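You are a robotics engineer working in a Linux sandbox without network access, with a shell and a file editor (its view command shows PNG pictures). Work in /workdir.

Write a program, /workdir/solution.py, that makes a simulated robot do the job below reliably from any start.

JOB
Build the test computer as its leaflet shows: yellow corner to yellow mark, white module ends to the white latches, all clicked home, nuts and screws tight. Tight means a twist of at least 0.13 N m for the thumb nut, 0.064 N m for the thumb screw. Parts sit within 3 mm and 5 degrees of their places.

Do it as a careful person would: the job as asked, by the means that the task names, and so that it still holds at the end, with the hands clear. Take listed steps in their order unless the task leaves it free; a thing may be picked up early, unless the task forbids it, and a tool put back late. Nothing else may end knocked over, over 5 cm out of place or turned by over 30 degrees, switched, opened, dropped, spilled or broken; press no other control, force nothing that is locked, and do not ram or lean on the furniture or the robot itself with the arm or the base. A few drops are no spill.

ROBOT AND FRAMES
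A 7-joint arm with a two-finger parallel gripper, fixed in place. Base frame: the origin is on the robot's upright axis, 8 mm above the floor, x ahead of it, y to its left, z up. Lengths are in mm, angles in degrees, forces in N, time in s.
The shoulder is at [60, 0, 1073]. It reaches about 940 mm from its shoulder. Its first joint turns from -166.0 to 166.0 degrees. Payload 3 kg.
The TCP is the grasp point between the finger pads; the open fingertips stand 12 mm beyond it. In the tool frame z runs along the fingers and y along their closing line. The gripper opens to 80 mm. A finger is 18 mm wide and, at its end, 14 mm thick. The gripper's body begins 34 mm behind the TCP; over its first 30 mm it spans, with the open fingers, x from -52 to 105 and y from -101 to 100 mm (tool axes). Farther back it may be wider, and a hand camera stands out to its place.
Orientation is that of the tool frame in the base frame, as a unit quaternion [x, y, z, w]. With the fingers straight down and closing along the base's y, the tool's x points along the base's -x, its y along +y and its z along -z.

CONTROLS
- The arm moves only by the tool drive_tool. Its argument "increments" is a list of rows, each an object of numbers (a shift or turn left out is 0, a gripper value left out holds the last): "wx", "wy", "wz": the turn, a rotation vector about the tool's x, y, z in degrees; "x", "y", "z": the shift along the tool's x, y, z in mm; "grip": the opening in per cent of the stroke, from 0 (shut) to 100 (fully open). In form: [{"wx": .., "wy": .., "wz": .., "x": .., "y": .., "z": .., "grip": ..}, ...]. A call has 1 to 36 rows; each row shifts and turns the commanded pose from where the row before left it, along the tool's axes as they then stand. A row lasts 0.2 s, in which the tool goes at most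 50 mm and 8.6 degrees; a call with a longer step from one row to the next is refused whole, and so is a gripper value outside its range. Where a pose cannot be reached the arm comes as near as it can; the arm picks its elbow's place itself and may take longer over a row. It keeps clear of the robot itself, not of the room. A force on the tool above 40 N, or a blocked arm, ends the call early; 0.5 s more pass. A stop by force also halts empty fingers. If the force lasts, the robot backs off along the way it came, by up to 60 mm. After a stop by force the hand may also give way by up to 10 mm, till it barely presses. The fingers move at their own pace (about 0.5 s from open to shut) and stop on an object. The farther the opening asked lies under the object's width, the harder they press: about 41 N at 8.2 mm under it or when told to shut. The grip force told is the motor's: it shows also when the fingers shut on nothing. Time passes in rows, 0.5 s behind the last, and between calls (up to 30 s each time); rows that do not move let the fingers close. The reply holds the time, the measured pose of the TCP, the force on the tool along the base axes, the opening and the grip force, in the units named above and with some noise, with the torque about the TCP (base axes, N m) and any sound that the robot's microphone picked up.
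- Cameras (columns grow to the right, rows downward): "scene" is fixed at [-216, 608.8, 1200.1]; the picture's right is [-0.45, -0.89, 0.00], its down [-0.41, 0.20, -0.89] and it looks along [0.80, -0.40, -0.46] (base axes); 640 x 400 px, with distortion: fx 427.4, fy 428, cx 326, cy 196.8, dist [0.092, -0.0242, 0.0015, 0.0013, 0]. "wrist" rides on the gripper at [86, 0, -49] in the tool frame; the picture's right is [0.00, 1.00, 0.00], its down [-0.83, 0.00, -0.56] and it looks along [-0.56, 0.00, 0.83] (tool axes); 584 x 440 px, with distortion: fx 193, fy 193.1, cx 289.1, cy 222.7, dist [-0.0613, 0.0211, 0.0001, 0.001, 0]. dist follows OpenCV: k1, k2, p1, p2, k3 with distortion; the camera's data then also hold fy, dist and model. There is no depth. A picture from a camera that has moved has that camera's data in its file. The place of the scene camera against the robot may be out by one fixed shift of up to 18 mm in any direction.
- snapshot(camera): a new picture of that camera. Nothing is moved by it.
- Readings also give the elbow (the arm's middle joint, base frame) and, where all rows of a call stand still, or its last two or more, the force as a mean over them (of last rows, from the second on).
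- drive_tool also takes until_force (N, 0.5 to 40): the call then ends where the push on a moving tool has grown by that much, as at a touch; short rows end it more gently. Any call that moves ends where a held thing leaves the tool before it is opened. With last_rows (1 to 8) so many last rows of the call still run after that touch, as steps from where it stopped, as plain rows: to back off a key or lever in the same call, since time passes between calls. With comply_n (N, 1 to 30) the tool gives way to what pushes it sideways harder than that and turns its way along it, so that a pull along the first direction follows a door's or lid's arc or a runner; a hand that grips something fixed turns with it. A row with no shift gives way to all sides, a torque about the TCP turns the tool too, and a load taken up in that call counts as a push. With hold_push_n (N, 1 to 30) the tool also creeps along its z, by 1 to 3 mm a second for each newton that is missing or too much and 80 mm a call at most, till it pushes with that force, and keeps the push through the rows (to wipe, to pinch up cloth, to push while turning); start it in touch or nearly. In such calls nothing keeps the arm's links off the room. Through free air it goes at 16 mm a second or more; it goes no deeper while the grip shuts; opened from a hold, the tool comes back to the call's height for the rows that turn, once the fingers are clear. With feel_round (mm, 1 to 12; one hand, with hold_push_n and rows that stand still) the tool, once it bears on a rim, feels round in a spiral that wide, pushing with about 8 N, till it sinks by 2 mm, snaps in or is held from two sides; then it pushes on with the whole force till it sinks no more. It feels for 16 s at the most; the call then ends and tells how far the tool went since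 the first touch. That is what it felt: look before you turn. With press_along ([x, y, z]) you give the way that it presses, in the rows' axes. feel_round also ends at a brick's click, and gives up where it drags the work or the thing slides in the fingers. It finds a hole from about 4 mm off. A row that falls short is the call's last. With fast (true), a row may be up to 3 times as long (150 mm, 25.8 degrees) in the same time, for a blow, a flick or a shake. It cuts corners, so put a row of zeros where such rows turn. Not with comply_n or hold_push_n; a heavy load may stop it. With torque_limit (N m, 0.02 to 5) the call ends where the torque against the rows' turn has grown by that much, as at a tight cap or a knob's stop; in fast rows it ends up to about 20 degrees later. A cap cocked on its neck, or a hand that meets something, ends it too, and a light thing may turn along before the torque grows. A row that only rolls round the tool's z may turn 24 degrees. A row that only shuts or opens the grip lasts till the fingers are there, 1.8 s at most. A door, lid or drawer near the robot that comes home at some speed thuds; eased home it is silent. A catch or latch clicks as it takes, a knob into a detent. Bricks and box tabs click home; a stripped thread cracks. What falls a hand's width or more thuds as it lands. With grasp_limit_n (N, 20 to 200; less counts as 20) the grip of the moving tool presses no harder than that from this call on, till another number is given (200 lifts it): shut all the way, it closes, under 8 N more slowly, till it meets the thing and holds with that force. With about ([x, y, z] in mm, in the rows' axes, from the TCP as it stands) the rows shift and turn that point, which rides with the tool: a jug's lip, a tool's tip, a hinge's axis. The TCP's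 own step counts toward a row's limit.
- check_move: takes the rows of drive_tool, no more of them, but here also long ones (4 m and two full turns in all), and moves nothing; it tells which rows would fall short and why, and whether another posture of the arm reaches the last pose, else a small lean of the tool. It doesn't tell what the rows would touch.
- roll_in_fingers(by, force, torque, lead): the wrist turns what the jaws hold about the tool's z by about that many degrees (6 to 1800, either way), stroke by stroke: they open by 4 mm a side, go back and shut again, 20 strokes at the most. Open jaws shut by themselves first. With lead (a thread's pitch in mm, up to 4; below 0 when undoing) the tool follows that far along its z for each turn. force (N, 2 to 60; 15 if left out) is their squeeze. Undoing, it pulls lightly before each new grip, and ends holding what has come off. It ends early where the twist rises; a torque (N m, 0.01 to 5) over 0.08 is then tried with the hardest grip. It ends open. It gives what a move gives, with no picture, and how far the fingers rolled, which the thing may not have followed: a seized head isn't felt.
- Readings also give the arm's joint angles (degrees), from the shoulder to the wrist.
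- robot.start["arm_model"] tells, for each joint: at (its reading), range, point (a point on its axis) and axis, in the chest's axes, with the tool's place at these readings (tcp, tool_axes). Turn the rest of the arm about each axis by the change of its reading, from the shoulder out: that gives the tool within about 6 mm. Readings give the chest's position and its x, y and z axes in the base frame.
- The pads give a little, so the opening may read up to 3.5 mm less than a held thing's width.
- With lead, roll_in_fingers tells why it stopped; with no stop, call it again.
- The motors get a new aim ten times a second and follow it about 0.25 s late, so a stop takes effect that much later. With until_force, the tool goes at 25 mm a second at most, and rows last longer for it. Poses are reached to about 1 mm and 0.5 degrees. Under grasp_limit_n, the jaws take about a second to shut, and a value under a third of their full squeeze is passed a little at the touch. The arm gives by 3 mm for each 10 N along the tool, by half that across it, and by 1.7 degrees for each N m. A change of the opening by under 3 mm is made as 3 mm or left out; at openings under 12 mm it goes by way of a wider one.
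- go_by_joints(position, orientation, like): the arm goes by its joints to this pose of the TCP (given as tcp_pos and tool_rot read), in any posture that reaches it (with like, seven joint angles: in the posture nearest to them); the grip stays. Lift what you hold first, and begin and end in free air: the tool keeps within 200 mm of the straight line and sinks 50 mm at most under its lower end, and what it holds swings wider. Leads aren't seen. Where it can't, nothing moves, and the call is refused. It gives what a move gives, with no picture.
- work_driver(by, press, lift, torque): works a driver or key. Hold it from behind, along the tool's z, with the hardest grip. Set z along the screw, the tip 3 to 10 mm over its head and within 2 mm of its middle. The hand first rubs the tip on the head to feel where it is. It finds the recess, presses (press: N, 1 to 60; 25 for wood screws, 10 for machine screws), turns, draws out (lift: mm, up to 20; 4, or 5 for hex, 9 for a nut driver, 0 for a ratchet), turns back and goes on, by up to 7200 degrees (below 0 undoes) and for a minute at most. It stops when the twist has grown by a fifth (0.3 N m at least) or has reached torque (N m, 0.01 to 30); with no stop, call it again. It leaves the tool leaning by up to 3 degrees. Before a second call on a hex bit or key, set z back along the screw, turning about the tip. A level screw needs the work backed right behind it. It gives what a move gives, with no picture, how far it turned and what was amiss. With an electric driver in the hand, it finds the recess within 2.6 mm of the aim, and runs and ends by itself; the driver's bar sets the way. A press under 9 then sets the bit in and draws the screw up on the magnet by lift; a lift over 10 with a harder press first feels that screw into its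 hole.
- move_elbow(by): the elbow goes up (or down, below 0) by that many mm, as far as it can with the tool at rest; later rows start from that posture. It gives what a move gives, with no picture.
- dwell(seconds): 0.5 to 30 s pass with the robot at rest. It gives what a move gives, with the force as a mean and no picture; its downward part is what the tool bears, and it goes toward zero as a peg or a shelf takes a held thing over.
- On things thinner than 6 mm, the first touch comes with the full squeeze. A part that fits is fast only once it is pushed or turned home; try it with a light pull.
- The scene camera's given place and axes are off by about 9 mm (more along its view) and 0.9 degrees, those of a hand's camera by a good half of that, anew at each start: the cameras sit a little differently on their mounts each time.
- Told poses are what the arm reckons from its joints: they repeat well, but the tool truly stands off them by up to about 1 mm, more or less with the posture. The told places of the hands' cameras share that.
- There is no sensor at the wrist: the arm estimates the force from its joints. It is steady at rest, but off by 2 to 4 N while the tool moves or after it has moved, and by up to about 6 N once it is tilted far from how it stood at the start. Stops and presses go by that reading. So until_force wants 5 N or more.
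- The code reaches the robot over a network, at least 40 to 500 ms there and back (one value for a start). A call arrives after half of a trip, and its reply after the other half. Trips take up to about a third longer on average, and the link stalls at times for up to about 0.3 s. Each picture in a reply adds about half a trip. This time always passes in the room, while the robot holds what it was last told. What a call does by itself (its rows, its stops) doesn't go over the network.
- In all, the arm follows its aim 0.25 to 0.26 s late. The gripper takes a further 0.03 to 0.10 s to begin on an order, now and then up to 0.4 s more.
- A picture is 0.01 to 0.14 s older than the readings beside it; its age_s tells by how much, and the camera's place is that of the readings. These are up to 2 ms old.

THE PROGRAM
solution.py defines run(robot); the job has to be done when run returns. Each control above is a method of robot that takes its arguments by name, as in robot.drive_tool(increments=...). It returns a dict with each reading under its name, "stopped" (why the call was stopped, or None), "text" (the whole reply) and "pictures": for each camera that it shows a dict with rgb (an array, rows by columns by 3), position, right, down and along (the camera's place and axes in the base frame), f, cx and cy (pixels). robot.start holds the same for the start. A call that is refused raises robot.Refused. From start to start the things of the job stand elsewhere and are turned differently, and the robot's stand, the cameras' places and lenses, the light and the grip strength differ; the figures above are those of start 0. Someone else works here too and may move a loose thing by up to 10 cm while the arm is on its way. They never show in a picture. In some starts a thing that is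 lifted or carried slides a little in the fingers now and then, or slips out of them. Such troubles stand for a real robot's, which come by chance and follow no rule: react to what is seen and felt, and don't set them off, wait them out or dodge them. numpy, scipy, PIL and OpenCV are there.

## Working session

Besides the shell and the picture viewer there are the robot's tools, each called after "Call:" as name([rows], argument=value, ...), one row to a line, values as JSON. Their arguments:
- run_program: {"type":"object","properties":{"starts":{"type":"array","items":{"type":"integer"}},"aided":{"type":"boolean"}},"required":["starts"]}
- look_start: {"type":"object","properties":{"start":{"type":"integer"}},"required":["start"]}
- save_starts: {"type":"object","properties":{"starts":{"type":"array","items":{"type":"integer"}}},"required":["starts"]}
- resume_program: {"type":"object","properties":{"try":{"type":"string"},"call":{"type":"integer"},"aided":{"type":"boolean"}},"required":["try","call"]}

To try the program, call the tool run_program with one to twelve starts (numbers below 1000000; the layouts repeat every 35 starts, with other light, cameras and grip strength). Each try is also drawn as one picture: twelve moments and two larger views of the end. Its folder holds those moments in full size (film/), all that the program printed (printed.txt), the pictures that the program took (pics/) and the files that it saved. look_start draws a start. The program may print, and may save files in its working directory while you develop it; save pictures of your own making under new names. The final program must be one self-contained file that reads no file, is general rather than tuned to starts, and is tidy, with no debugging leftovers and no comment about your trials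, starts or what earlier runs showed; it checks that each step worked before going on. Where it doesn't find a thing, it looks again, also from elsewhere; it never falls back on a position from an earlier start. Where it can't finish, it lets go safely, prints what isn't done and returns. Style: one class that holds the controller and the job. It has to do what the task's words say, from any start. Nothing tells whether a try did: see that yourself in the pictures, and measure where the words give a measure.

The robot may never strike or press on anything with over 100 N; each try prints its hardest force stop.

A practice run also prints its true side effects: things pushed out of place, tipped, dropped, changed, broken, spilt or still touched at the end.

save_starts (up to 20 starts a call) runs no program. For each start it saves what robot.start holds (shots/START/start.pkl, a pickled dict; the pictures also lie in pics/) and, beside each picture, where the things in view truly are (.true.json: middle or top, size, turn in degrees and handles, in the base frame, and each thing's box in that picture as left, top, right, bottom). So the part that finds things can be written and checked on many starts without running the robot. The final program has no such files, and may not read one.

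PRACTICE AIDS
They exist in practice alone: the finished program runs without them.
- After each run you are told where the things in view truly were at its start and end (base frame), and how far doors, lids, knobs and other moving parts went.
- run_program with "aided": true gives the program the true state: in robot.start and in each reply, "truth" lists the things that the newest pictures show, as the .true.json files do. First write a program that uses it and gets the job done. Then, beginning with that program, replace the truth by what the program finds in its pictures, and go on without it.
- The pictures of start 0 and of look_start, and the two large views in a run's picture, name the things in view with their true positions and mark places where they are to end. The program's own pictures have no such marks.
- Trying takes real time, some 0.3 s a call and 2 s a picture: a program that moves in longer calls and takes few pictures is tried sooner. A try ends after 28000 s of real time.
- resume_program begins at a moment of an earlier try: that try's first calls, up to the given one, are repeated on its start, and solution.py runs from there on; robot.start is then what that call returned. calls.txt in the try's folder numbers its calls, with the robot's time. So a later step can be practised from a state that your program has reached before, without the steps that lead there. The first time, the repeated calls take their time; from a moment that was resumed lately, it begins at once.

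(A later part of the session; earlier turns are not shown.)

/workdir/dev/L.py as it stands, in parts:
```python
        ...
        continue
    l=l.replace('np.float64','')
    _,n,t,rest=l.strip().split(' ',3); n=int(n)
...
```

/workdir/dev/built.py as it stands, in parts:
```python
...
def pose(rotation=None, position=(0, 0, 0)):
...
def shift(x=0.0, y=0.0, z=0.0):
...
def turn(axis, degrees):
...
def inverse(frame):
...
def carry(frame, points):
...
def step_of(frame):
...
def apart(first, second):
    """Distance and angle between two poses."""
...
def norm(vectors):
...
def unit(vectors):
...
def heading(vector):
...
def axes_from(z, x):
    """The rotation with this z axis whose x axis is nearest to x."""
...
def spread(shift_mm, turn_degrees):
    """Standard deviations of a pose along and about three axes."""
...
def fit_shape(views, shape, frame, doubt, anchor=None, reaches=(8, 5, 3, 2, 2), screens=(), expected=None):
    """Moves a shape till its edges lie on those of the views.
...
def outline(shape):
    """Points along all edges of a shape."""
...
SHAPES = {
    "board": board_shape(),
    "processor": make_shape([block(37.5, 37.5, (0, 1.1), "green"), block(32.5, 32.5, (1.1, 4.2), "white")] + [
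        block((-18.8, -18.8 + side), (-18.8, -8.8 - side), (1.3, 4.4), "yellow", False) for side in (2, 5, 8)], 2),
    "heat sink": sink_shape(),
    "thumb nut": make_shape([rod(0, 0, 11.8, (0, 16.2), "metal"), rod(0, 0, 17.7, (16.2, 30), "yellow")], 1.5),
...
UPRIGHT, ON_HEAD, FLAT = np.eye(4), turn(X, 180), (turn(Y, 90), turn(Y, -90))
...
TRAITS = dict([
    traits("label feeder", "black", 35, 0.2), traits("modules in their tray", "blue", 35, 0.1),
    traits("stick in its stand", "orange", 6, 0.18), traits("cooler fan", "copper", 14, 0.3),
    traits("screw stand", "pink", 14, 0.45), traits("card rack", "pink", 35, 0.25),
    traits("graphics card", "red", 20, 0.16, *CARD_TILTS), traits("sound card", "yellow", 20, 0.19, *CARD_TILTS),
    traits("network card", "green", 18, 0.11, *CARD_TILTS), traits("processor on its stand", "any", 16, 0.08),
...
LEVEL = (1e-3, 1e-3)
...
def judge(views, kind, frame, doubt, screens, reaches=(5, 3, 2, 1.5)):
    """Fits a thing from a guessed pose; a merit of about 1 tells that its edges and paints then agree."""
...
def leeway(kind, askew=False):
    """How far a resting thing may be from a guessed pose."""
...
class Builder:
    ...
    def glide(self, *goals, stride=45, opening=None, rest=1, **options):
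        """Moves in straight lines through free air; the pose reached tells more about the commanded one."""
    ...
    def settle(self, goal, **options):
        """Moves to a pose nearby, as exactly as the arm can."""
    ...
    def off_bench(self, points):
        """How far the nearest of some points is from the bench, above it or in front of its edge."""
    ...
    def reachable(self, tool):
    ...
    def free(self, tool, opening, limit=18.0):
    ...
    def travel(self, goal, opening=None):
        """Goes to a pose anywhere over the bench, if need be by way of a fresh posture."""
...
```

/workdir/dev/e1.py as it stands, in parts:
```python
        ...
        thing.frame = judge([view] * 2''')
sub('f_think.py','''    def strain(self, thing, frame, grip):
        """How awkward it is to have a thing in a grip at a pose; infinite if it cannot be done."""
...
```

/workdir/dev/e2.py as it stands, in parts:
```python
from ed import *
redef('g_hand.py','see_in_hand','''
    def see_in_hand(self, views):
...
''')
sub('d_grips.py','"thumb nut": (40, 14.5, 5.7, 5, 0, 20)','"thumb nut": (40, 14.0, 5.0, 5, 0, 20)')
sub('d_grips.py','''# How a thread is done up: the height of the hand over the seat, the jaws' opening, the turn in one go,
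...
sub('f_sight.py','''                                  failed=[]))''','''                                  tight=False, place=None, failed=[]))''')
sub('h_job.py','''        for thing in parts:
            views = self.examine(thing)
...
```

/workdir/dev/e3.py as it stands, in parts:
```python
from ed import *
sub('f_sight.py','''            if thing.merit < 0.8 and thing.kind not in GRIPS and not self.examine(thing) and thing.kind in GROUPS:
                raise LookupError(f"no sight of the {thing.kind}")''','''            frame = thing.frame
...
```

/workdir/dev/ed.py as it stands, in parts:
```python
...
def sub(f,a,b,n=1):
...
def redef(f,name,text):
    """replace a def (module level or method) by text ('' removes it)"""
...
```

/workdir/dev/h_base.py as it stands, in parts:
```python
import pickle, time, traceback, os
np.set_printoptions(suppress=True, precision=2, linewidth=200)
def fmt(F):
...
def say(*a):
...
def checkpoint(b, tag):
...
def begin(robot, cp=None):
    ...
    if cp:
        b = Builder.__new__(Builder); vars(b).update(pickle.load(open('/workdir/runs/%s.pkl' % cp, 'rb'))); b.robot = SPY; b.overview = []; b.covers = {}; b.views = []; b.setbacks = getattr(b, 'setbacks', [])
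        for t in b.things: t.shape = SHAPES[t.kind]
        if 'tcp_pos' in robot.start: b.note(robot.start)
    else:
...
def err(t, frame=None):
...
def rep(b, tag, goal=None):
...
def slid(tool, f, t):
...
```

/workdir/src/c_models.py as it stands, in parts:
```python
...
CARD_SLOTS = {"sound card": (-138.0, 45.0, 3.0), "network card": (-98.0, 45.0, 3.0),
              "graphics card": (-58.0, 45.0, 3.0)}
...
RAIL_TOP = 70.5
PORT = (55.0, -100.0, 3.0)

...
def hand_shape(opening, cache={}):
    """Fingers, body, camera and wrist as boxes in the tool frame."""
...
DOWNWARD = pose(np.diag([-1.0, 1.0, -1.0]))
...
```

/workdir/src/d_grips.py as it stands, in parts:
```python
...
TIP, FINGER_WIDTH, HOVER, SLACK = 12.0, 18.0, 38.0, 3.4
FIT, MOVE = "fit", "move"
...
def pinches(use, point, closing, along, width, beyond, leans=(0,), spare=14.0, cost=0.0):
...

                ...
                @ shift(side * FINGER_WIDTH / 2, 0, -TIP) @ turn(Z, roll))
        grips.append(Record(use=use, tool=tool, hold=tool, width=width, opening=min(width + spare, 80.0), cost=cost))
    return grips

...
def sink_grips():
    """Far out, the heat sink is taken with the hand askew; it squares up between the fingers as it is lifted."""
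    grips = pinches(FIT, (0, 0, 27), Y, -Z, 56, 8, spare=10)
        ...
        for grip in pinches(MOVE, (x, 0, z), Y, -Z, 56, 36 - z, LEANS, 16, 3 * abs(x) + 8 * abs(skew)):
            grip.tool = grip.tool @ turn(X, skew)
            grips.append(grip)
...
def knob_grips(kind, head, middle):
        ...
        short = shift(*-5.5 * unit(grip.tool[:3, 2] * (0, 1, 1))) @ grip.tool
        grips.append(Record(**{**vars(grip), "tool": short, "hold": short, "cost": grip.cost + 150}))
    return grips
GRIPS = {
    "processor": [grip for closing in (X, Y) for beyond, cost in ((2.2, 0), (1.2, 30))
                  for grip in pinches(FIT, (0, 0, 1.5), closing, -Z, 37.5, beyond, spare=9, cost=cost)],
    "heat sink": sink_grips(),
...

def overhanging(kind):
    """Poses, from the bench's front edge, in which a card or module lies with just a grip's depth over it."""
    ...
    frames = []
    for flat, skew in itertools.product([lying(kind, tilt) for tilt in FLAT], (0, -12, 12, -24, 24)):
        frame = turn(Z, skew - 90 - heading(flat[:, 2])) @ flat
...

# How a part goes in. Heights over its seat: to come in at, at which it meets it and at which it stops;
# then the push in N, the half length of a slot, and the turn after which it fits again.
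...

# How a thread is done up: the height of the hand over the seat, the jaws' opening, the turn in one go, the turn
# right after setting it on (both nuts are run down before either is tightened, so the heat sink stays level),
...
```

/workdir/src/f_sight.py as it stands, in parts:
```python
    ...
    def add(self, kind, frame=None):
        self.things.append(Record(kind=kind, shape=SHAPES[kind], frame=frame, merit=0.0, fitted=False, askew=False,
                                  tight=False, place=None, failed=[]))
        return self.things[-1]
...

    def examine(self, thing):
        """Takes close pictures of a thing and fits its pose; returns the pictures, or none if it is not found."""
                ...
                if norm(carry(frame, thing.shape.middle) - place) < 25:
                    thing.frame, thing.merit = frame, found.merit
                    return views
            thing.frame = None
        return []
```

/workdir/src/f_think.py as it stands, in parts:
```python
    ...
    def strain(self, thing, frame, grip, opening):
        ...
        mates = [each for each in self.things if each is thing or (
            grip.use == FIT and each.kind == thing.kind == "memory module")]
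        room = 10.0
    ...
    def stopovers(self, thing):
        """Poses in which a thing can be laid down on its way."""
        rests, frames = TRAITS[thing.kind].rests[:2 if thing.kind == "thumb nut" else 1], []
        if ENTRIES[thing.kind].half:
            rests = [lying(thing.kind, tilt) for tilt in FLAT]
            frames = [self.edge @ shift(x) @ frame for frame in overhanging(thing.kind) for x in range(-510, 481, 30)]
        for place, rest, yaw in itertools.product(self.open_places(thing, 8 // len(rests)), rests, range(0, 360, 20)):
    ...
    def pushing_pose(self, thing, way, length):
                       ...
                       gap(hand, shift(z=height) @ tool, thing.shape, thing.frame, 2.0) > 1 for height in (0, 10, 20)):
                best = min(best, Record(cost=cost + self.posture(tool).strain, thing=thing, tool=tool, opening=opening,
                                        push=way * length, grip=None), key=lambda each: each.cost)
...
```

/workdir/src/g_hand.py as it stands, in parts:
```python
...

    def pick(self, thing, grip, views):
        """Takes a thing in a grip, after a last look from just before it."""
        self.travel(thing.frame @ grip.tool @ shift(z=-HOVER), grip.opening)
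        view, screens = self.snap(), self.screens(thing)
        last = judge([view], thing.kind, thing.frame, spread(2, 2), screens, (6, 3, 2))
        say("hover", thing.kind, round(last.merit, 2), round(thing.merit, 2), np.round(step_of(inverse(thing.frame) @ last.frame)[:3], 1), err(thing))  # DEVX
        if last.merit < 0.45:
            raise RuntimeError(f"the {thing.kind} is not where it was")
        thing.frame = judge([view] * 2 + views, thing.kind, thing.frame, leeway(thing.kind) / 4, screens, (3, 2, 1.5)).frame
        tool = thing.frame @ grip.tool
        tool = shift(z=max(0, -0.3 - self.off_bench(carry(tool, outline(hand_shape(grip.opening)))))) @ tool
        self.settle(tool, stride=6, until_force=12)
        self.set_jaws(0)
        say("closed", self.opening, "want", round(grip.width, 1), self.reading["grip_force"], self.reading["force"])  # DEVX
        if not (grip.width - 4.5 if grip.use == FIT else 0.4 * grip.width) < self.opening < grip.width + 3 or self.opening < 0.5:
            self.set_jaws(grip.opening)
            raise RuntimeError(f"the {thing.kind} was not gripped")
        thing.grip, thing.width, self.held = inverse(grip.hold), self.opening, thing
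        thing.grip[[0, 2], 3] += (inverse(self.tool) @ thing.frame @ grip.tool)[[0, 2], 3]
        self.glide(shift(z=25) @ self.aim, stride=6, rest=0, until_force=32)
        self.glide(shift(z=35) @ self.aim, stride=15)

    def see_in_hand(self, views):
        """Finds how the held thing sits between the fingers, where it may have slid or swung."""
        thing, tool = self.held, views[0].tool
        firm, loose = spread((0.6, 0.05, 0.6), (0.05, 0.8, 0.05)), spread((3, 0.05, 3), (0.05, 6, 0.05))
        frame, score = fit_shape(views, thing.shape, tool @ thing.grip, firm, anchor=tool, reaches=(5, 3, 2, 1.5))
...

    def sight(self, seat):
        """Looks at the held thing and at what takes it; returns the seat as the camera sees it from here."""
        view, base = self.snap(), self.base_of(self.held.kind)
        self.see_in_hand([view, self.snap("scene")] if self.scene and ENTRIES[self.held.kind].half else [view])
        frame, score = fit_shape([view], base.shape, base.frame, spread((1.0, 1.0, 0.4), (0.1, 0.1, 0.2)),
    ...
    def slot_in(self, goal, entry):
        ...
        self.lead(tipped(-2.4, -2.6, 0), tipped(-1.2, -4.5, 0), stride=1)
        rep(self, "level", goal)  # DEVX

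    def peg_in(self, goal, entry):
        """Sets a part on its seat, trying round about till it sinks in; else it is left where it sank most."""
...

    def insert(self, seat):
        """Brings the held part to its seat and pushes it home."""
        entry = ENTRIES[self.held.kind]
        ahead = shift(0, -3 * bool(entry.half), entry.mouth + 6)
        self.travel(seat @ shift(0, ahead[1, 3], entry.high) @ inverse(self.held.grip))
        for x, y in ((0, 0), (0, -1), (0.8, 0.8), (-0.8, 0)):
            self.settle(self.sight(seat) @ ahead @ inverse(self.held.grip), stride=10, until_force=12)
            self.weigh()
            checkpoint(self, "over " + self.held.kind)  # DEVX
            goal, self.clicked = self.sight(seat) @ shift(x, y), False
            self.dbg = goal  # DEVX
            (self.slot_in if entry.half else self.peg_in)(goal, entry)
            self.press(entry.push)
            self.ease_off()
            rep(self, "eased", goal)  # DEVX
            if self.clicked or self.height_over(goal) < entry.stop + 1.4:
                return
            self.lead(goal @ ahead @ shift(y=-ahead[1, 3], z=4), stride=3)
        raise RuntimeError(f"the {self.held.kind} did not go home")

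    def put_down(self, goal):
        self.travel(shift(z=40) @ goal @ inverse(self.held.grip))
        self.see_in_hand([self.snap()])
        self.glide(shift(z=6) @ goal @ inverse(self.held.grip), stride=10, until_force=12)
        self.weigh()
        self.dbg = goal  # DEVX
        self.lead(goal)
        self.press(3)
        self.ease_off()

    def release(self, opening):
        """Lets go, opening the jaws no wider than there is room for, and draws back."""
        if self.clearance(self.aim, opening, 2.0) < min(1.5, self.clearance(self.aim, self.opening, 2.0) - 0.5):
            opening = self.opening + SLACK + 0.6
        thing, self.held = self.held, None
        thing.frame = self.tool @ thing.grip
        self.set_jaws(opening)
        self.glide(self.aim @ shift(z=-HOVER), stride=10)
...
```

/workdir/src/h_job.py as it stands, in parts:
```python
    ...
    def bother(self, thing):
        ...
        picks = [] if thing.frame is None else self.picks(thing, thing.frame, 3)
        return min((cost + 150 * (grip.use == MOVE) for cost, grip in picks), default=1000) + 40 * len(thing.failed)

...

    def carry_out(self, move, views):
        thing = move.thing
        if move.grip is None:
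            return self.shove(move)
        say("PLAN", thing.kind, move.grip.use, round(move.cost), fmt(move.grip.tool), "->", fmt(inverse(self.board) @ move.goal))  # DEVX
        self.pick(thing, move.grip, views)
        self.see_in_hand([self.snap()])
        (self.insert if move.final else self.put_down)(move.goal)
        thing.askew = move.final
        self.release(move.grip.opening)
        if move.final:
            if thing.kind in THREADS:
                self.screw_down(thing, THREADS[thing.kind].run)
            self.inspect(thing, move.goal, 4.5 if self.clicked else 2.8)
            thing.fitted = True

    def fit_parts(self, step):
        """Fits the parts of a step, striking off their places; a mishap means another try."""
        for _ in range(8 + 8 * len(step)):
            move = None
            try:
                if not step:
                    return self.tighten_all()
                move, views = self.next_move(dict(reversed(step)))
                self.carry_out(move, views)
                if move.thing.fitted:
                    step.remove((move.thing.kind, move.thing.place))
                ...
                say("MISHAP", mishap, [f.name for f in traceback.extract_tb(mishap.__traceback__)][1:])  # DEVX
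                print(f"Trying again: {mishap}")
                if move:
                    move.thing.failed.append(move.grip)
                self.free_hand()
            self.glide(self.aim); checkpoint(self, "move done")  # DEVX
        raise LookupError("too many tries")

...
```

```bash
cd /workdir/dev && cat > e4.py <<'E'
from ed import *
redef('g_hand.py','pick','''
    def pick(self, thing, grip, views):
        """Takes a thing in a grip, after a last look from just before it."""
        self.travel(thing.frame @ grip.tool @ shift(z=-HOVER), grip.opening)
        view, screens = self.snap(), self.screens(thing)
        if unit(view.eye[:3, 3] - (thing.frame @ grip.tool)[:3, 3])[2] > 0.3:
            last = judge([view], thing.kind, thing.frame, spread(2, 2), screens, (6, 3, 2))
            say("hover", thing.kind, round(last.merit, 2), round(thing.merit, 2), np.round(step_of(inverse(thing.frame) @ last.frame)[:3], 1), err(thing))  # DEVX
            thing.doubted = last.merit < 0.35 and not thing.doubted
            if thing.doubted:
                raise RuntimeError(f"the {thing.kind} is not where it was")
            thing.frame = judge([view] * 2 + views, thing.kind, thing.frame, leeway(thing.kind) / 4, screens, (3, 2, 1.5)).frame
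        tool = thing.frame @ grip.tool
        tool = shift(z=max(0, -0.3 - self.off_bench(carry(tool, outline(hand_shape(grip.opening)))))) @ tool
        self.settle(tool, stride=6, until_force=12)
        self.set_jaws(0)
        say("closed", self.opening, "want", round(grip.width, 1), self.reading["grip_force"], self.reading["force"])  # DEVX
        if not (grip.width - 4.5 if grip.use == FIT else 0.4 * grip.width) < self.opening < grip.width + 3 or self.opening < 0.5:
            self.set_jaws(grip.opening)
            raise RuntimeError(f"the {thing.kind} was not gripped")
        thing.grip, thing.width, thing.down, self.held = inverse(grip.hold), self.opening, -tool[2, :3], thing
        thing.grip[[0, 2], 3] += (inverse(self.tool) @ thing.frame @ grip.tool)[[0, 2], 3]
        thing.taken = thing.grip
        self.glide(shift(z=25) @ self.aim, stride=6, rest=0, until_force=max(ENTRIES[thing.kind].push, 16))
        self.glide(shift(z=35) @ self.aim, stride=15)
''')
redef('g_hand.py','see_in_hand','''
    def see_in_hand(self, views, proof=1.2):
        """Finds how the held thing sits in the fingers. That it slid or swung has to fit so many times better."""
        thing, tool, ray = self.held, views[0].tool, unit(self.mount[:3, 3])
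        expected = tool @ thing.taken
        frame, score = fit_shape(views, thing.shape, expected, spread((0.6, 0.1, 0.6), (0.1, 0.8, 0.1)), anchor=tool,
                                 reaches=(4, 2.5, 1.5))
        down = min((unit(way * (1, 0, 1) + 0.1 * Z) for way in (thing.down, -tool[2, :3])), key=lambda way: abs(way @ ray))
        slides = (0, 3, 6, -3) if abs(down @ ray) < 0.85 else (0,)
        anchor, loose = tool @ pose(axes_from(down, np.cross(Y, down))), spread((0.6, 0.1, len(slides)), (0.1, 6, 0.1))
        guesses = [anchor @ shift(z=slide) @ turn(Y, swing) @ inverse(anchor) @ expected
                   for slide in slides for swing in (0, -6, 6)]
        other, better = max((fit_shape(views, thing.shape, guess, loose, anchor, (5, 3, 2, 1.5), expected=expected)
                             for guess in guesses), key=lambda fit: fit[1])
        moved = better > proof * (score + 0.02) and len(slides) > 1
        say("in hand", thing.kind, self.opening, moved, [(float(round(s, 2)), slid(tool, f, thing)) for f, s in ((frame, score), (other, better))], err(thing, other if moved else frame), "was", err(thing, tool @ thing.grip)[:22])  # DEVX
        thing.grip = inverse(tool) @ (other if moved else frame)
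        thing.taken = thing.grip if moved else thing.taken
''')
sub('g_hand.py',"def sight(self, seat):","def sight(self, seat, proof):")
sub('g_hand.py',"ENTRIES[self.held.kind].half else [view])","ENTRIES[self.held.kind].half else [view], proof)")
redef('g_hand.py','press','''
    def press(self, force, most):
        """Pushes straight down by so many mm at most, till the force is reached or something clicks.

        The hand gives way sideward, and wiggles under a firm push so that nothing stays caught on a chamfer.
        """
        load, floor = np.subtract(self.reading["force"], self.unloaded), self.tool[2, 3] - most
        for _ in range(16):
            if load[2] > (min(force, 10) if self.clicked else force) - 1 or self.tool[2, 3] < floor:
                break
            goal = shift(*load[:2] / 3.5, -np.clip((force - load[2]) / 2.6, 1, 3 if load[2] < 9 else 2.2)) @ self.aim
            load = self.creep([goal @ shift(y=side) for side in ((0, 0) if load[2] < 9 else (1.5, 1.5, -1.5, -1.5, 0))])
            rep(self, "press", self.dbg)  # DEVX
''')
redef('g_hand.py','peg_in','''
    def touch(self, goal, start, lowest):
        """Lowers the held part from a height over a pose till it bears on something; returns its height there."""
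        height = start - 4
        self.lead(goal @ shift(z=start), goal @ shift(z=height))
        while self.height_over(goal) < height + 1.5 and height > lowest - 1.5:
            height -= 1.5 if self.height_over(goal) > height + 0.6 else 2.5
            self.lead(goal @ shift(z=height))
        rep(self, "touch", self.dbg)  # DEVX
        return self.height_over(goal)

    def peg_in(self, goal, entry):
        """Sets a part on its seat, trying round about till it sinks in; tells whether it did."""
        closing = unit((inverse(goal) @ self.aim)[:3, 1] * (1, 1, 0))
        rim, heights = entry.mouth, {}

        def probe(across, along):
            over = goal @ shift(*across * np.cross(closing, Z) + along * closing)
            height = self.touch(over, max([rim, *heights.values()]) + 2.5, rim - entry.mouth + entry.stop - 3.5)
            if not (heights or entry.rim == 0) or not entry.sunk < rim - height < entry.mouth - entry.stop + 3:
                self.lead(over @ shift(z=max(rim, height) + 2.5), stride=4)
                heights[across, along] = height
            return (across, along) not in heights

        if entry.rim:
            rim += 4
            probe(0, entry.rim)
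            rim = heights[0, entry.rim] if heights[0, entry.rim] > entry.mouth - 3 else entry.mouth
        tries = list(itertools.product(np.arange(-6, 7), np.arange(-2, 3)))
        for _ in range(entry.tries):
            low = [place for place, height in heights.items() if entry.sunk / 2 < rim - height <= entry.sunk]
            middle = np.mean(low or [(0, 0)], axis=0)
            tries.sort(key=lambda place: norm((place - middle) * (1 if low else 0.45, 1)))
            if probe(*tries.pop(0)):
                return True
            rim = rim if entry.rim else max(rim, *heights.values())
        return False
''')
redef('g_hand.py','insert','''
    def insert(self, seat):
        """Brings the held part to its seat and pushes it home; tells whether it clicked, if it should."""
        entry = ENTRIES[self.held.kind]
        ahead = shift(0, -3 * bool(entry.half), entry.mouth + 7)
        self.travel(seat @ shift(0, ahead[1, 3], entry.high) @ inverse(self.held.grip))
        for attempt, (x, y) in enumerate(((0, 0), (0, -1), (0.8, 0.8), (-0.8, 0), (0, 2))[:5 if entry.half else 2]):
            self.settle(self.sight(seat, 1.05 if attempt else 1.2) @ ahead @ inverse(self.held.grip), stride=10, until_force=12)
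            self.weigh()
            checkpoint(self, "over " + self.held.kind)  # DEVX
            goal, self.clicked = self.sight(seat, 1.2), False
            self.dbg = goal  # DEVX
            if self.slot_in(goal @ shift(x, y), entry) if entry.half else self.peg_in(goal, entry):
                self.press(entry.push, entry.mouth + 2)
                self.ease_off()
                rep(self, "eased", goal)  # DEVX
                if self.clicked or entry.push < 10:
                    return True
                if attempt and self.height_over(goal) < 2.5:
                    return False
            self.lead(goal @ ahead @ shift(y=-ahead[1, 3], z=4), stride=3)
        raise RuntimeError(f"the {self.held.kind} did not go home")

    def tamp(self, thing, seat):
        """Presses a part that slides in the fingers home with their tips."""
        tools = [seat @ shift(z=thing.shape.high[0, 2] + TIP + 9) @ turn(Z, yaw) @ DOWNWARD @ shift(y=5) for yaw in (90, 270)]
        tool = next(filter(self.posture, tools), tools[0])
        self.travel(shift(z=HOVER) @ tool, 0)
        self.settle(tool, stride=6, until_force=12)
        self.weigh()
        self.press(36, 11)
        self.ease_off()
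        self.glide(shift(z=HOVER) @ tool, stride=10)
        if not self.clicked:
            raise RuntimeError(f"the {thing.kind} did not click")
''')
sub('g_hand.py','''        rep(self, "level", goal)  # DEVX
''','''        rep(self, "level", goal)  # DEVX
        return True
''')
redef('g_hand.py','put_down','''
    def put_down(self, goal):
        """Lays the held thing down; to the bench's edge it comes from over the bench."""
        tool = shift(z=40) @ goal @ inverse(self.held.grip)
        inland = shift(*self.edge[:3, 1] * max(0, 80 - (inverse(self.edge) @ goal)[1, 3])) @ tool
        self.travel(inland if self.reachable(inland) and self.free(inland, self.opening) > 12 else tool)
        self.see_in_hand([self.snap()])
        self.glide(*(shift(z=height) @ goal @ inverse(self.held.grip) for height in (30, 8)), stride=10, until_force=12)
        self.dbg = goal  # DEVX
        self.touch(pose(None, goal[:3, 3]), 7, -3, pose(goal[:3, :3]))
        self.ease_off()
''')
redef('g_hand.py','touch','''
    def touch(self, goal, start, lowest):
        """Lowers the held part from a height over a pose till it bears on something; returns its height there."""
        height = start - 4
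        self.lead(shift(z=start) @ goal, shift(z=height) @ goal)
        while self.height_over(goal) < height + 1.5 and height > lowest - 1.5:
            height -= 1.5 if self.height_over(goal) > height + 0.6 else 2.5
            self.lead(shift(z=height) @ goal)
        rep(self, "touch", self.dbg)  # DEVX
        return self.height_over(goal)
''')
sub('g_hand.py',"self.touch(pose(None, goal[:3, 3]), 7, -3, pose(goal[:3, :3]))","self.touch(goal, 7, -2)")
sub('d_grips.py',open('/workdir/src/d_grips.py').read().split('# How a part goes in.')[1].split('# How a thread')[0],''' Heights over its seat: to come in at, at which it meets it and at which it stops. Then how far
# it has to sink to be surely in, how far aside the rim can be felt, how many places to try, the push in N,
# the half length of a slot, and the turn after which it fits again.
ENTRIES = {kind: Record(**dict(zip("high mouth stop sunk rim tries push half symmetry".split(), values))) for kind, values in {
    "processor": (25, 2.0, 0, 1.3, 0, 13, 5, 0, 360), "heat sink": (36, 17, 0, 4, 0, 19, 6, 0, 180),
    "cooler fan": (25, 5, 0, 2.7, 0, 13, 32, 0, 180), "boot stick": (35, 9.2, 0, 1.4, 0, 13, 32, 0, 180),
    "thumb nut": (40, 14.0, 5.0, 5, 4, 25, 5, 0, 20), "thumb screw": (40, 7.7, 4.9, 2.2, 6.5, 35, 4, 0, 20),
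    "memory module": (45, 7, 0, 0, 0, 0, 32, 66.5, 360),
    **{kind: (75, 7, 0.5, 0, 0, 0, 32, 42, 360) for kind in CARD_SLOTS}}.items()}

''')
sub('c_models.py',"PORT = (55.0, -100.0, 3.0)","PORT = (55.0, -100.0, 5.0)")
sub('f_sight.py',"tight=False, place=None, failed=[]))","doubted=False, tight=False, place=None, mishaps=0))")
sub('h_job.py',"40 * len(thing.failed)","40 * thing.mishaps")
sub('f_think.py','''            grip.use == FIT and each.kind == thing.kind == "memory module")]''','''            grip.use == FIT and thing.kind == "memory module" and (
                each.kind == thing.kind or (each.fitted and each.kind in ("heat sink", "cooler fan"))))]''')
E
python3 e4.py; grep "^#" ../runs/030_start8/log.txt | awk '$2>1385' | cut -c1-150 | head -14;  grep "^#" ../runs/030_start23/log.txt | awk '$2>108 && $2<160' | grep -v CHECKP | sed -e 's/ T \[.*op/ op/' -e 's/t=[0-9]* //' -e 's/np.float64//g' -e 's/  */ /g' | cut -c1-200
```

```text
# 1386 t=2768 in hand boot stick 8.4 False [(np.float64(0.44), '-0.0 0.0 -0.0d'), (np.float64(0.46), '1.5 2.4 -5.6d')] ERR [-0.5 -0.2  0.3] yaw 146.0 
# 1386 t=2768 base 0.32 [-0.29  0.26  0.14]
# 1388 t=2770 CHECKPOINT over boot stick
# 1389 t=2770 in hand boot stick 8.4 False [(np.float64(0.52), '0.1 0.0 0.0d'), (np.float64(0.57), '0.7 0.6 3.0d')] ERR [ 0.  -0.4  0.3] yaw 146.0 til
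# 1389 t=2770 base 0.34 [-0.37  0.44 -0.04]
# 1390 t=2773 peg 0 0 [0.2 0.2 9.3] ypr [ 0.2 -0.1  0. ] F [-2.46, -1.45, 5.37] T [0.08, -0.3, -0.01] op 8.4 {}
# 1391 t=2774 press [0.2 0.3 7.6] ypr [ 0.2 -0.   0. ] F [-3.19, -3.33, 7.7] T [0.22, -0.2, 0.04] op 8.4 {}
# 1392 t=2776 press [0.1 0.4 6.6] ypr [ 0.2 -0.1  0.2] F [-2.21, -2.97, 11.66] T [0.22, -0.24, 0.05] op 8.4 {}
# 1393 t=2777 press [0.1 0.4 2.7] ypr [ 0.2 -0.1  0.2] F [-2.4, -2.09, 10.99] T [0.19, -0.27, 0.01] op 8.4 {'heard': 'snap'}
# 1394 t=2778 press [0.2 0.3 1.9] ypr [ 0.2 -0.2  0.3] F [-0.68, -0.88, 14.37] T [0.09, -0.23, 0.0] op 8.4 {}
# 1395 t=2780 eased [0.2 0.4 1.9] ypr [ 0.2 -0.1  0.2] F [-0.79, 0.64, 0.75] T [0.07, -0.26, 0.01] op 8.4 {}
# 1406 t=2790 INSPECT boot stick 1.93 [ 0.8 -0.3  1.7] ypr [-1.3 -1.2 -1.1] ERR [ 0.  -0.1 -2.3] yaw 146.0 tilt 0 z [762.0, 807.0]
# 1407 t=2791 CHECKPOINT move done
# 1407 t=2791 END [[], [], [], [], [], [], [], []]
# 110 hover heat sink 2.33 2.43 [ 0.2 0.4 -0.2] ERR [ 0.1 -0.5 -0.1] yaw -44.0 tilt 0 z [740.0, 781.0]
# 113 closed 57.1 want 56 26.1 [1.7, 1.1, 0.0]
# 116 in hand heat sink 57.1 True [((0.2), '0.1 0.0 0.1d'), ((0.26), '0.7 5.4 -8.7d')] ERR [ 3.3 2.4 -8.6] yaw -44.0 tilt 0 z [800.0, 841.0] was ERR [2.5 1.8 0.1] yaw 
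# 119 in hand heat sink 57.1 False [((0.26), '-0.0 0.1 -0.0d'), ((0.3), '-4.5 6.4 6.8d')] ERR [ 3.2 1.8 -8.5] yaw -23.0 tilt 11 z [778.0, 843.0] was ERR [ 3.1 1.8 -8.4] y
# 123 press [ 0.1 0.2 -1.1] ypr [ 0.1 -0. -0.1] F [-0.92, -1.08, -0.59] op 57.1 {}
# 124 press [-0.2 -0.1 -2.2] ypr [ 0.1 -0. -0.1] F [-0.82, -1.03, -1.53] op 57.1 {}
# 125 press [-0.4 -0.9 -4.1] ypr [ 0. -0. -0.2] F [0.16, -0.89, -1.57] op 57.1 {}
# 126 press [-0.2 -0.4 -5.5] ypr [ 0.1 -0.1 -0.1] F [0.07, -0.63, -0.66] op 57.1 {}
# 127 press [ 0. -0.7 -5.6] ypr [ 0.2 -0.2 0. ] F [-0.4, 0.67, 2.85] op 57.1 {}
# 140 close heat sink 1.59 [452. 10.2 -27. ] ypr [13.9 -0. -0.2]
# 140 PLAN heat sink fit 32 [ 0. 0. 31.] ypr [180. 0. 180.] -> [55. -5. 8.4] ypr [0. 0. 0.]
# 143 hover heat sink 1.27 1.59 [-0.1 -1.9 1.4] ERR [-0.8 1.2 -5.2] yaw -24.0 tilt 0 z [740.0, 781.0]
# 145 closed 56.4 want 56 25.9 [-0.9, -0.6, 0.0]
# 148 in hand heat sink 56.4 True [((0.2), '-0.3 -0.2 0.6d'), ((0.27), '-1.0 -0.0 9.1d')] ERR [-2.1 0.1 -4.7] yaw -23.0 tilt 0 z [800.0, 842.0] was ERR [-1.5 -0.1 -4.9] y
# 151 in hand heat sink 56.4 True [((0.29), '0.4 -0.1 -0.1d'), ((0.39), '3.4 -0.0 1.2d')] ERR [-3.7 2.5 -5.1] yaw -38.0 tilt 9 z [805.0, 859.0] was ERR [-0.8 0.4 -4.6] y
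# 151 base 0.31 [-0.12 0.36 0.21]
# 154 in hand heat sink 56.4 False [((0.35), '0.0 -0.0 0.0d'), ((0.36), '-0.1 -0.4 0.8d')] ERR [-4.4 3. -5.8] yaw -38.0 tilt 10 z [793.0, 847.0] was ERR [-4.4 3. -5.8] y
# 154 base 0.31 [-0.13 0.3 -0.06]
# 155 peg 0 0 [-0.5 0.4 13.5] ypr [-0.1 0.1 -0.1] F [0.23, -1.19, -0.96] op 56.4 {}
# 156 press [-0.3 0.8 12.9] ypr [-0.1 0.2 0.2] F [-0.69, 0.74, 2.64] op 56.4 {}
# 157 press [-0.3 0.7 12.7] ypr [-0.2 0.2 0.3] F [-1.17, -0.76, 5.57] op 56.3 {}
# 158 eased [-0.3 0.4 13.1] ypr [-0.1 0.2 -0.1] F [-0.59, -1.87, -0.43] op 56.3 {}
```

```bash
cd /workdir/dev && cat > e4.py <<'E'
from ed import *
redef('g_hand.py','touch','''
    def touch(self, goal, start, lowest):
        """Lowers the held part from a height over a pose till it bears on something; returns its height there."""
        now, height = self.aim @ self.held.grip, start - 4
        self.lead(shift(z=max(0, start + (goal - now)[2, 3])) @ now, *[shift(z=start) @ goal] * 2, shift(z=height) @ goal)
        while self.height_over(goal) < height + 1.5 and height > lowest - 1.5:
            height -= 1.5 if self.height_over(goal) > height + 0.6 else 2.5
            self.lead(shift(z=height) @ goal)
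        rep(self, "touch", self.dbg)  # DEVX
        return self.height_over(goal)
''')
redef('g_hand.py','peg_in','''
    def peg_in(self, goal, entry):
        """Sets a part on its seat, trying round about till it sinks in; tells whether it is worth a push."""
        closing = unit((inverse(goal) @ self.aim)[:3, 1] * (1, 1, 0))
        rim, depth, heights = entry.mouth, entry.mouth - entry.stop, {}

        def probe(place):
            return self.touch(goal @ shift(*np.dot(place, [np.cross(closing, Z), closing])), rim + 3, rim - depth - 3)

        if entry.rim:
            felt = probe((0, entry.rim))
            rim = felt if felt > rim - 4 else rim
        places = list(itertools.product(range(-6, 7), range(-2, 3)))
        for _ in range(entry.tries):
            lower = [place for place, height in heights.items() if entry.sunk / 2 < rim - height <= entry.sunk]
            places.sort(key=lambda place: norm((place - np.mean(lower or [(0, 0)], 0)) * (1 if lower else 0.45, 1)))
            place = places.pop(0)
            heights[place] = probe(place)
            rim = rim if entry.rim else max(rim, heights[place])
            best = min(heights, key=lambda each: abs(rim - heights[each] - depth) + 0.1 * np.hypot(*each))
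            sunk = entry.sunk < rim - heights[best] < depth + 3
            if sunk:
                break
        if best != place:
            probe(best)
        return sunk or entry.push > 10
''')
sub('d_grips.py','(36, 17, 0, 4, 0, 19','(36, 17, 0, 14, 0, 19')
sub('d_grips.py','(40, 14.0, 5.0, 5, 4,','(40, 14.0, 5.0, 6.5, 4,')
sub('d_grips.py','(35, 9.2, 0, 1.4, 0, 13,','(35, 9.2, 0, 1.4, 0, 9,')
sub('d_grips.py',"            grip.tool = grip.tool @ turn(X, skew)","            grip.tool = grip.tool @ turn(X, skew)")
sub('d_grips.py',"with the hand askew; it squares up between the fingers as it is lifted.","with the hand askew.")
sub('d_grips.py',"tool=tool, hold=tool, ","tool=tool, ")
sub('d_grips.py','"tool": short, "hold": short, ','"tool": short, ')
sub('g_hand.py',"inverse(grip.hold)","inverse(grip.tool)")
sub('g_hand.py',"[:5 if entry.half else 2]","[:5 if entry.half else 3]")
redef('h_job.py','carry_out','''
    def carry_out(self, move, views):
        thing = move.thing
        if move.grip is None:
            return self.shove(move)
        say("PLAN", thing.kind, move.grip.use, round(move.cost), fmt(move.grip.tool), "->", fmt(inverse(self.board) @ move.goal))  # DEVX
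        self.setbacks.append(thing.frame @ move.grip.tool)
        self.pick(thing, move.grip, views)
        self.see_in_hand([self.snap()])
        self.setbacks.pop()
        if move.final:
            home = self.insert(move.goal)
            self.release(move.grip.opening)
            if not home:
                self.tamp(thing, move.goal)
            if thing.kind in THREADS:
                self.screw_down(thing, THREADS[thing.kind].run)
            self.inspect(thing, move.goal, 4.5 if self.clicked else 2.8)
            thing.fitted = True
        else:
            self.setbacks.append(move.goal @ move.grip.tool)
            self.put_down(move.goal)
            self.setbacks.pop()
            self.release(move.grip.opening)
            thing.frame = move.goal
''')
sub('g_hand.py',"        thing.frame = self.tool @ thing.grip\n        self.set_jaws(opening)","        thing.frame, thing.askew = self.tool @ thing.grip, True\n        self.set_jaws(opening)")
sub('h_job.py','''                print(f"Trying again: {mishap}")
                if move:
                    move.thing.failed.append(move.grip)
''','''                last = mishap
                if move:
                    move.thing.mishaps += 1
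''')
sub('h_job.py','''        for _ in range(8 + 8 * len(step)):
''','''        last = None
        for _ in range(8 + 8 * len(step)):
''')
sub('h_job.py','raise LookupError("too many tries")','raise LookupError(f"too many tries; last mishap: {last}")')
# settle to the bench
sub('d_grips.py','''def overhanging(kind):''','''RESTS = {kind: [lying(kind, tilt) for tilt in FLAT] if kind in CARD_SLOTS or kind == "memory module" else TRAITS[kind].rests
         for kind in GRIPS}


def settled(kind, frame, level):
    """The nearest pose in which a part rests on a level."""
    rest = max(RESTS[kind], key=lambda rest: rest[2, 2] * frame[2, 2] + (
        np.sqrt(abs((1 - rest[2, 2] ** 2) * (1 - frame[2, 2] ** 2))) if kind in THREADS else rest[2, :2] @ frame[2, :2]))
    axis = 2 if abs(rest[2, 2]) < 0.5 else 0
    middle = carry(frame, SHAPES[kind].middle)
    return shift(*middle[:2], level) @ turn(Z, heading(frame[:, axis]) - heading(rest[:, axis])) @ rest


def overhanging(kind):''')
sub('d_grips.py',"itertools.product([lying(kind, tilt) for tilt in FLAT], (0, -12","itertools.product(RESTS[kind], (0, -12")
sub('f_think.py','''        rests, frames = TRAITS[thing.kind].rests[:2 if thing.kind == "thumb nut" else 1], []
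        if ENTRIES[thing.kind].half:
            rests = [lying(thing.kind, tilt) for tilt in FLAT]
''','''        rests, frames = RESTS[thing.kind][:2], []
        if ENTRIES[thing.kind].half:
''')
sub('f_sight.py','''                    thing.frame, thing.merit = frame, found.merit
                    return views
''','''                    thing.frame, thing.merit = self.likelier(thing, found, views), found.merit
                    return views
''')
sub('f_sight.py','''    def examine(self, thing):''','''    def likelier(self, thing, found, views):
        """The pose found for a thing, or its resting pose on the bench if that fits about as well."""
        if thing.kind in GRIPS and (thing.askew or thing.kind in CARD_SLOTS):
            level = judge(views, thing.kind, settled(thing.kind, found.frame, self.bench),
                          spread((3, 3, 0.3), (*LEVEL, 6)), self.screens(thing))
            say("level", round(level.merit, 2), np.round(apart(level.frame, found.frame), 1))  # DEVX
            if level.merit > 0.8 * found.merit:
                thing.askew = False
                return level.frame
        return found.frame

    def examine(self, thing):''')
sub('dev/h_base.py',"import pickle, time, traceback, os","import pickle, time, traceback, os, warnings\nwarnings.simplefilter('ignore', UserWarning)")
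sub('dev/h_base.py',"        for t in b.things: t.shape = SHAPES[t.kind]\n","        for t in b.things: t.shape = SHAPES[t.kind]; t.doubted = False; t.mishaps = getattr(t, 'mishaps', 0)\n")
E
python3 e4.py && cd .. && python3 dev/build.py && cd dev && python3 -c "
from d import *
print(RESTS['sound card'][0], RESTS['sound card'][1])" && cd .. && python3 dev/build.py h_base h_resume "CP='030_start6/cp_857'"
```

```text
2110 lines
[[  0.    -0.     1.   -34.52]
 [  0.06   1.     0.   -20.11]
 [ -1.     0.06   0.     4.32]
 [  0.     0.     0.     1.  ]] [[  0.     0.    -1.    34.52]
 [ -0.06   1.     0.   -20.11]
 [  1.     0.06   0.     4.32]
 [  0.     0.     0.     1.  ]]
2186 lines
```

Call:
resume_program(try="030_start6", call=857, aided=true)

```text
start 6: the program ran to its end; ended at 2943 s after 445 calls; force stops 0; side effects: none; picture: runs/032_start6/film.png
truly, at the start (base frame, mm): processor middle [543.0, 33.0, 748.0], turned -65.0 degrees; heat sink middle [777.0, 16.0, 753.0], turned -129.0 degrees; thumb nut middle [777.0, 240.0, 741.0], turned 81.0 degrees; thumb nut middle [879.0, 141.0, 741.0], turned 47.0 degrees; cooler fan middle [684.0, -63.0, 740.0], turned 51.0 degrees; long memory module middle [635.0, 183.0, 757.0], turned -47.0 degrees; long memory module middle [653.0, 164.0, 757.0], turned -47.0 degrees; long memory module middle [671.0, 145.0, 757.0], turned -47.0 degrees; long memory module middle [689.0, 126.0, 757.0], turned -47.0 degrees; graphics card middle [345.0, 559.0, 773.0], turned -53.0 degrees; network card middle [115.0, 355.0, 738.0], turned 153.0 degrees; sound card middle [296.0, 634.0, 773.0], turned -53.0 degrees; thumb screw middle [231.0, 449.0, 739.0], turned -14.0 degrees; thumb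 screw middle [282.0, 425.0, 739.0], turned -145.0 degrees; thumb screw middle [124.0, 540.0, 739.0], turned -83.0 degrees; boot stick middle [626.0, 4.0, 760.0], turned -16.0 degrees
truly, at the end (base frame, mm): heat sink middle [486.0, 245.0, 783.0], turned 140.0 degrees; thumb nut middle [520.0, 286.0, 784.0], turned -48.0 degrees; thumb nut middle [452.0, 207.0, 784.0], turned -169.0 degrees; cooler fan middle [486.0, 245.0, 806.0], turned -40.0 degrees; long memory module middle [422.0, 301.0, 777.0], turned -40.0 degrees; long memory module middle [550.0, 192.0, 777.0], turned -40.0 degrees; long memory module middle [439.0, 287.0, 777.0], turned -40.0 degrees; long memory module middle [533.0, 206.0, 777.0], turned -40.0 degrees; graphics card middle [440.0, 370.0, 792.0], turned -41.0 degrees; network card middle [419.0, 403.0, 792.0], turned -41.0 degrees; sound card middle [385.0, 425.0, 793.0], turned -40.0 degrees; thumb screw middle [430.0, 478.0, 831.0], turned 8.0 degrees; thumb screw middle [460.0, 452.0, 831.0], turned 13.0 degrees; thumb screw middle [491.0, 426.0, 831.0], turned -50.0 degrees; boot stick middle [425.0, 174.0, 783.0], turned 140.0 degrees; mainboard test frame middle [453.0, 293.0, 779.0], turned -40.0 degrees
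```

```bash
cd /workdir && cat dev/L.py; python3 dev/L.py 032_start6 | cut -c1-330; python3 dev/P.py . 032_start6 | cut -c1-250; grep -c move_elbow runs/032_start6/log.txt; grep "SHORT\|GO HOME" runs/032_start6/log.txt | cut -c1-200
```

```text
#!/usr/bin/env python3
"""L.py RUN [from [to]] : one line per move"""
import sys,re
run=sys.argv[1]; lo=int(sys.argv[2]) if len(sys.argv)>2 else 0; hi=int(sys.argv[3]) if len(sys.argv)>3 else 1e9
kind=sys.argv[4] if len(sys.argv)>4 else ''
SH={'thumb screw':'screw','thumb nut':'nut','memory module':'mod','heat sink':'sink','cooler fan':'fan','graphics card':'gfx','sound card':'snd','network card':'net','processor':'cpu','boot stick':'stick'}
def nums(s): return [float(x) for x in re.findall(r'-?\d+\.?\d*',s)]
def V(s,n=3,f='%.0f'): return ','.join(f%x for x in nums(s)[:n])
line=[];pegs=0;last=None;rep=0
def flush():
    global line,last,rep
    s=' '.join(line); line=[]
    if s and kind in s:
        key=re.sub(r'[-\d.,]+','',s)
        rep=rep+1 if key==last and '!' in s else 0; last=key
        if rep<2: print(s)
for l in open(f'/workdir/runs/{run}/log.txt'):
    if l[0]!='#':
        m=re.search(r"'heard': '([^']*)'",l)
        if m and l.split()[0].isdigit() and lo<=int(l.split()[0])<=hi: line.append('<'+m.group(1)+'>')
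        continue
    l=l.replace('np.float64','')
    _,n,t,rest=l.strip().split(' ',3); n=int(n)
    if not lo<=n<=hi: continue
    for a,b in SH.items(): rest=rest.replace(a,b)
    w=rest.split(); B=re.findall(r'\[[^\]]*\]',rest)
    if w[0]=='close': line.append(f'{n}:{w[1]}{w[2] if w[2][0].isdigit() else ""}@{V(B[0]) if B else None}')
    elif w[0]=='PLAN': line.append(f'{w[2].upper()}{w[3]}({V(B[0])};{V(B[1])})->{V(B[2],2)}')
    elif w[0]=='hover': line.append(f'h{w[2]}')
    elif w[0]=='closed': line.append(f'c{w[1]}/{w[3]}')
    elif w[0]=='in':
        e=re.search(r'ERR (\[[^\]]*\])',rest); e=nums(e.group(1)) if e else [0]
        if 'True' in rest or max(map(abs,e))>1.6: line.append(f'{n}:'+('SLID' if 'True' in rest else 'ERR')+','.join('%.1f'%x for x in e))
    elif w[0]=='peg': pegs+=1
    elif w[0]=='eased': line.append(f'{n}:p{pegs}e({V(B[0],3,"%.1f")})'); pegs=0
    elif w[0]=='INSPECT': line.append(f'I{w[2]}({V(B[0],3,"%.1f")})'+(f'z{-nums(B[2])[2]:.1f}' if len(B)>2 else ''))
    elif w[0]=='rolled': line.append('T' if 'asked for' in rest else ('r' if "'stopped'" not in rest else 'R:'+rest.split("'stopped': ")[1][:50]))
    elif w[0]=='MISHAP': line.append(f'{n}:! '+re.sub(r'; the commanded[^\[]*|stopped in |\'|carry_out, ','',rest[7:].replace("'",'')))
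    elif w[0]=='CHECKPOINT':
        if 'done' in rest: line.append(f'cp{n}'); flush()
    elif w[0] in('base','press','end','level'): pass
    else: line.append(f'{n}:'+re.sub(r' +',' ',rest)[:110])
flush()
866:net4.27@-433,-161,-18 MOVE286(9,20,26;-90,0,90)->419,-156 h4.94 c51.8/52.9 882:touch [ 0.1 -0.5 -0.3] ypr [-0.2 -0. -0.1] F [-4.66, 0.3, 6.73] T [0.22, -0.26, -0.08] op 51.8 {} cp886
896:net4.13@420,-156,-18 FIT235(0,0,54;90,0,180)->-98,45 c1.1/1.6 <snap> 922:p0e(-0.5,0.1,1.1) I2.34(-0.5,-0.2,0.9)z0.7 cp934
944:screw1.52@-260,-11,-15 MOVE155(-6,0,19;0,90,0)->366,23 h1.17 c12.5/13.8 959:SLID-0.2,1.2,-0.1 963:touch [-0.3 0.3 -0.5] ypr [-0.1 -0.1 -0.2] F [-3.3, -1.88, 5.5] T [0.25, 0.03, -0.02] op 12.5 {} cp967
976:screw1.31@367,25,-15 FIT136(-9,0,22;180,41,180)->-138,135 h1.41 c12.6/13.5 984:ERR0.4,0.6,2.1 993:ERR1.8,0.6,-0.3 994:touch [-0.5 6.5 8.2] ypr [-0.2 -0.2 0. ] F [-3.67, -2.38, 5.32] T [0.31, -0.23, 0.14] op 12.5 {} 995:touch [ 0.2 -0.3 9.3] ypr [-0.1 -0.3 0.1] F [-3.66, -3.06, 6.55] T [0.27, -0.11, 0.12] op 12.5 {} 996:touch
1081:screw1.29@-221,-14,-15 MOVE199(-6,0,12;90,0,90)->366,23 h2.28 c24.2/25.0 1098:touch [-0.2 0.5 0. ] ypr [-0.1 0.1 0.1] F [-3.96, -2.81, 3.35] T [0.4, -0.17, -0.16] op 24.2 {} cp1102
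1112:screw1.87@365,23,-15 FIT134(-9,0,22;180,41,180)->-98,135 h1.58 c12.5/13.5 1131:touch [-0.3 6.3 7.5] ypr [-0.2 -0.2 0. ] F [-3.89, -2.38, 7.42] T [0.15, -0.13, -0.09] op 12.6 {} 1134:touch [ 0.1 -0. 4.6] ypr [-0.2 -0.2 0. ] F [-3.7, -3.92, 10.89] T [0.24, -0.02, -0.26] op 12.6 {} 1135:p0e(0.1,-0.0,4.6) r r T T I0.86(0.3,0.0,
1168:screw1.49@-402,-26,-15 MOVE221(-9,0,18;180,-64,0)->366,23 h0.0 1172:! the screw is not where it was [pick] cp1173
1182:screw1.51@-402,-26,-15 MOVE281(-9,0,18;180,-64,0)->366,23 h0.0 c12.6/13.8 1198:touch [-0.9 -0.3 -0.4] ypr [-0.1 -0.2 -0.2] F [-4.89, -1.81, 5.68] T [0.1, -0.14, 0.23] op 12.5 {} cp1202
1211:screw1.41@365,24,-15 FIT136(-9,0,22;180,41,180)->-58,135 h1.59 c12.5/13.5 1230:touch [-0.9 6.9 7.8] ypr [ 0.3 -0.2 0.3] F [-3.55, -6.62, 9.4] T [0.27, 0.0, -0.17] op 12.5 {} 1233:touch [ 0. -0.2 5.1] ypr [ 0.2 -0. 0.1] F [-4.12, -4.72, 5.67] T [0.21, -0.11, -0.18] op 12.5 {} 1234:p0e(0.0,-0.2,5.1) r r T T I0.81(-0.0,-0.7,-0
1267:stick1.89@319,-98,-17 FIT23(0,0,40;180,0,180)->55,-100 h3.54 c8.2/8.4 1282:touch [-0.2 -0. 9.7] ypr [0.2 0. 0. ] F [-1.34, -2.8, 3.7] T [0.2, -0.09, 0.05] op 8.2 {} 1284:touch [0.3 0. 9.2] ypr [ 0.2 -0.2 -0. ] F [-0.62, -5.65, 5.36] T [0.38, 0.1, -0.07] op 8.2 {} 1287:touch [0.7 0.1 6.9] ypr [0.3 0. 0. ] F [-2.27, -3.21, 8.
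1302:END [[], [], [], [], [], [], [], []]
6:912 network c: e7.9/-0 l6.1/8 5.6/13 3./12 2.9/19 1.1/18* e1.1/1
6:1041 thumb scr: t7.8/8 t5.5/6 e5.6/1
6:1128 thumb scr: t7.5/7 t4.6/11 e4.6/4
6:1227 thumb scr: t7.8/9 t5.1/6 e5.1/1
6:1280 boot stic: t9.7/4 t9.2/5 t6.9/8 5.7/10 3.1/10* e3.1/2
11
```

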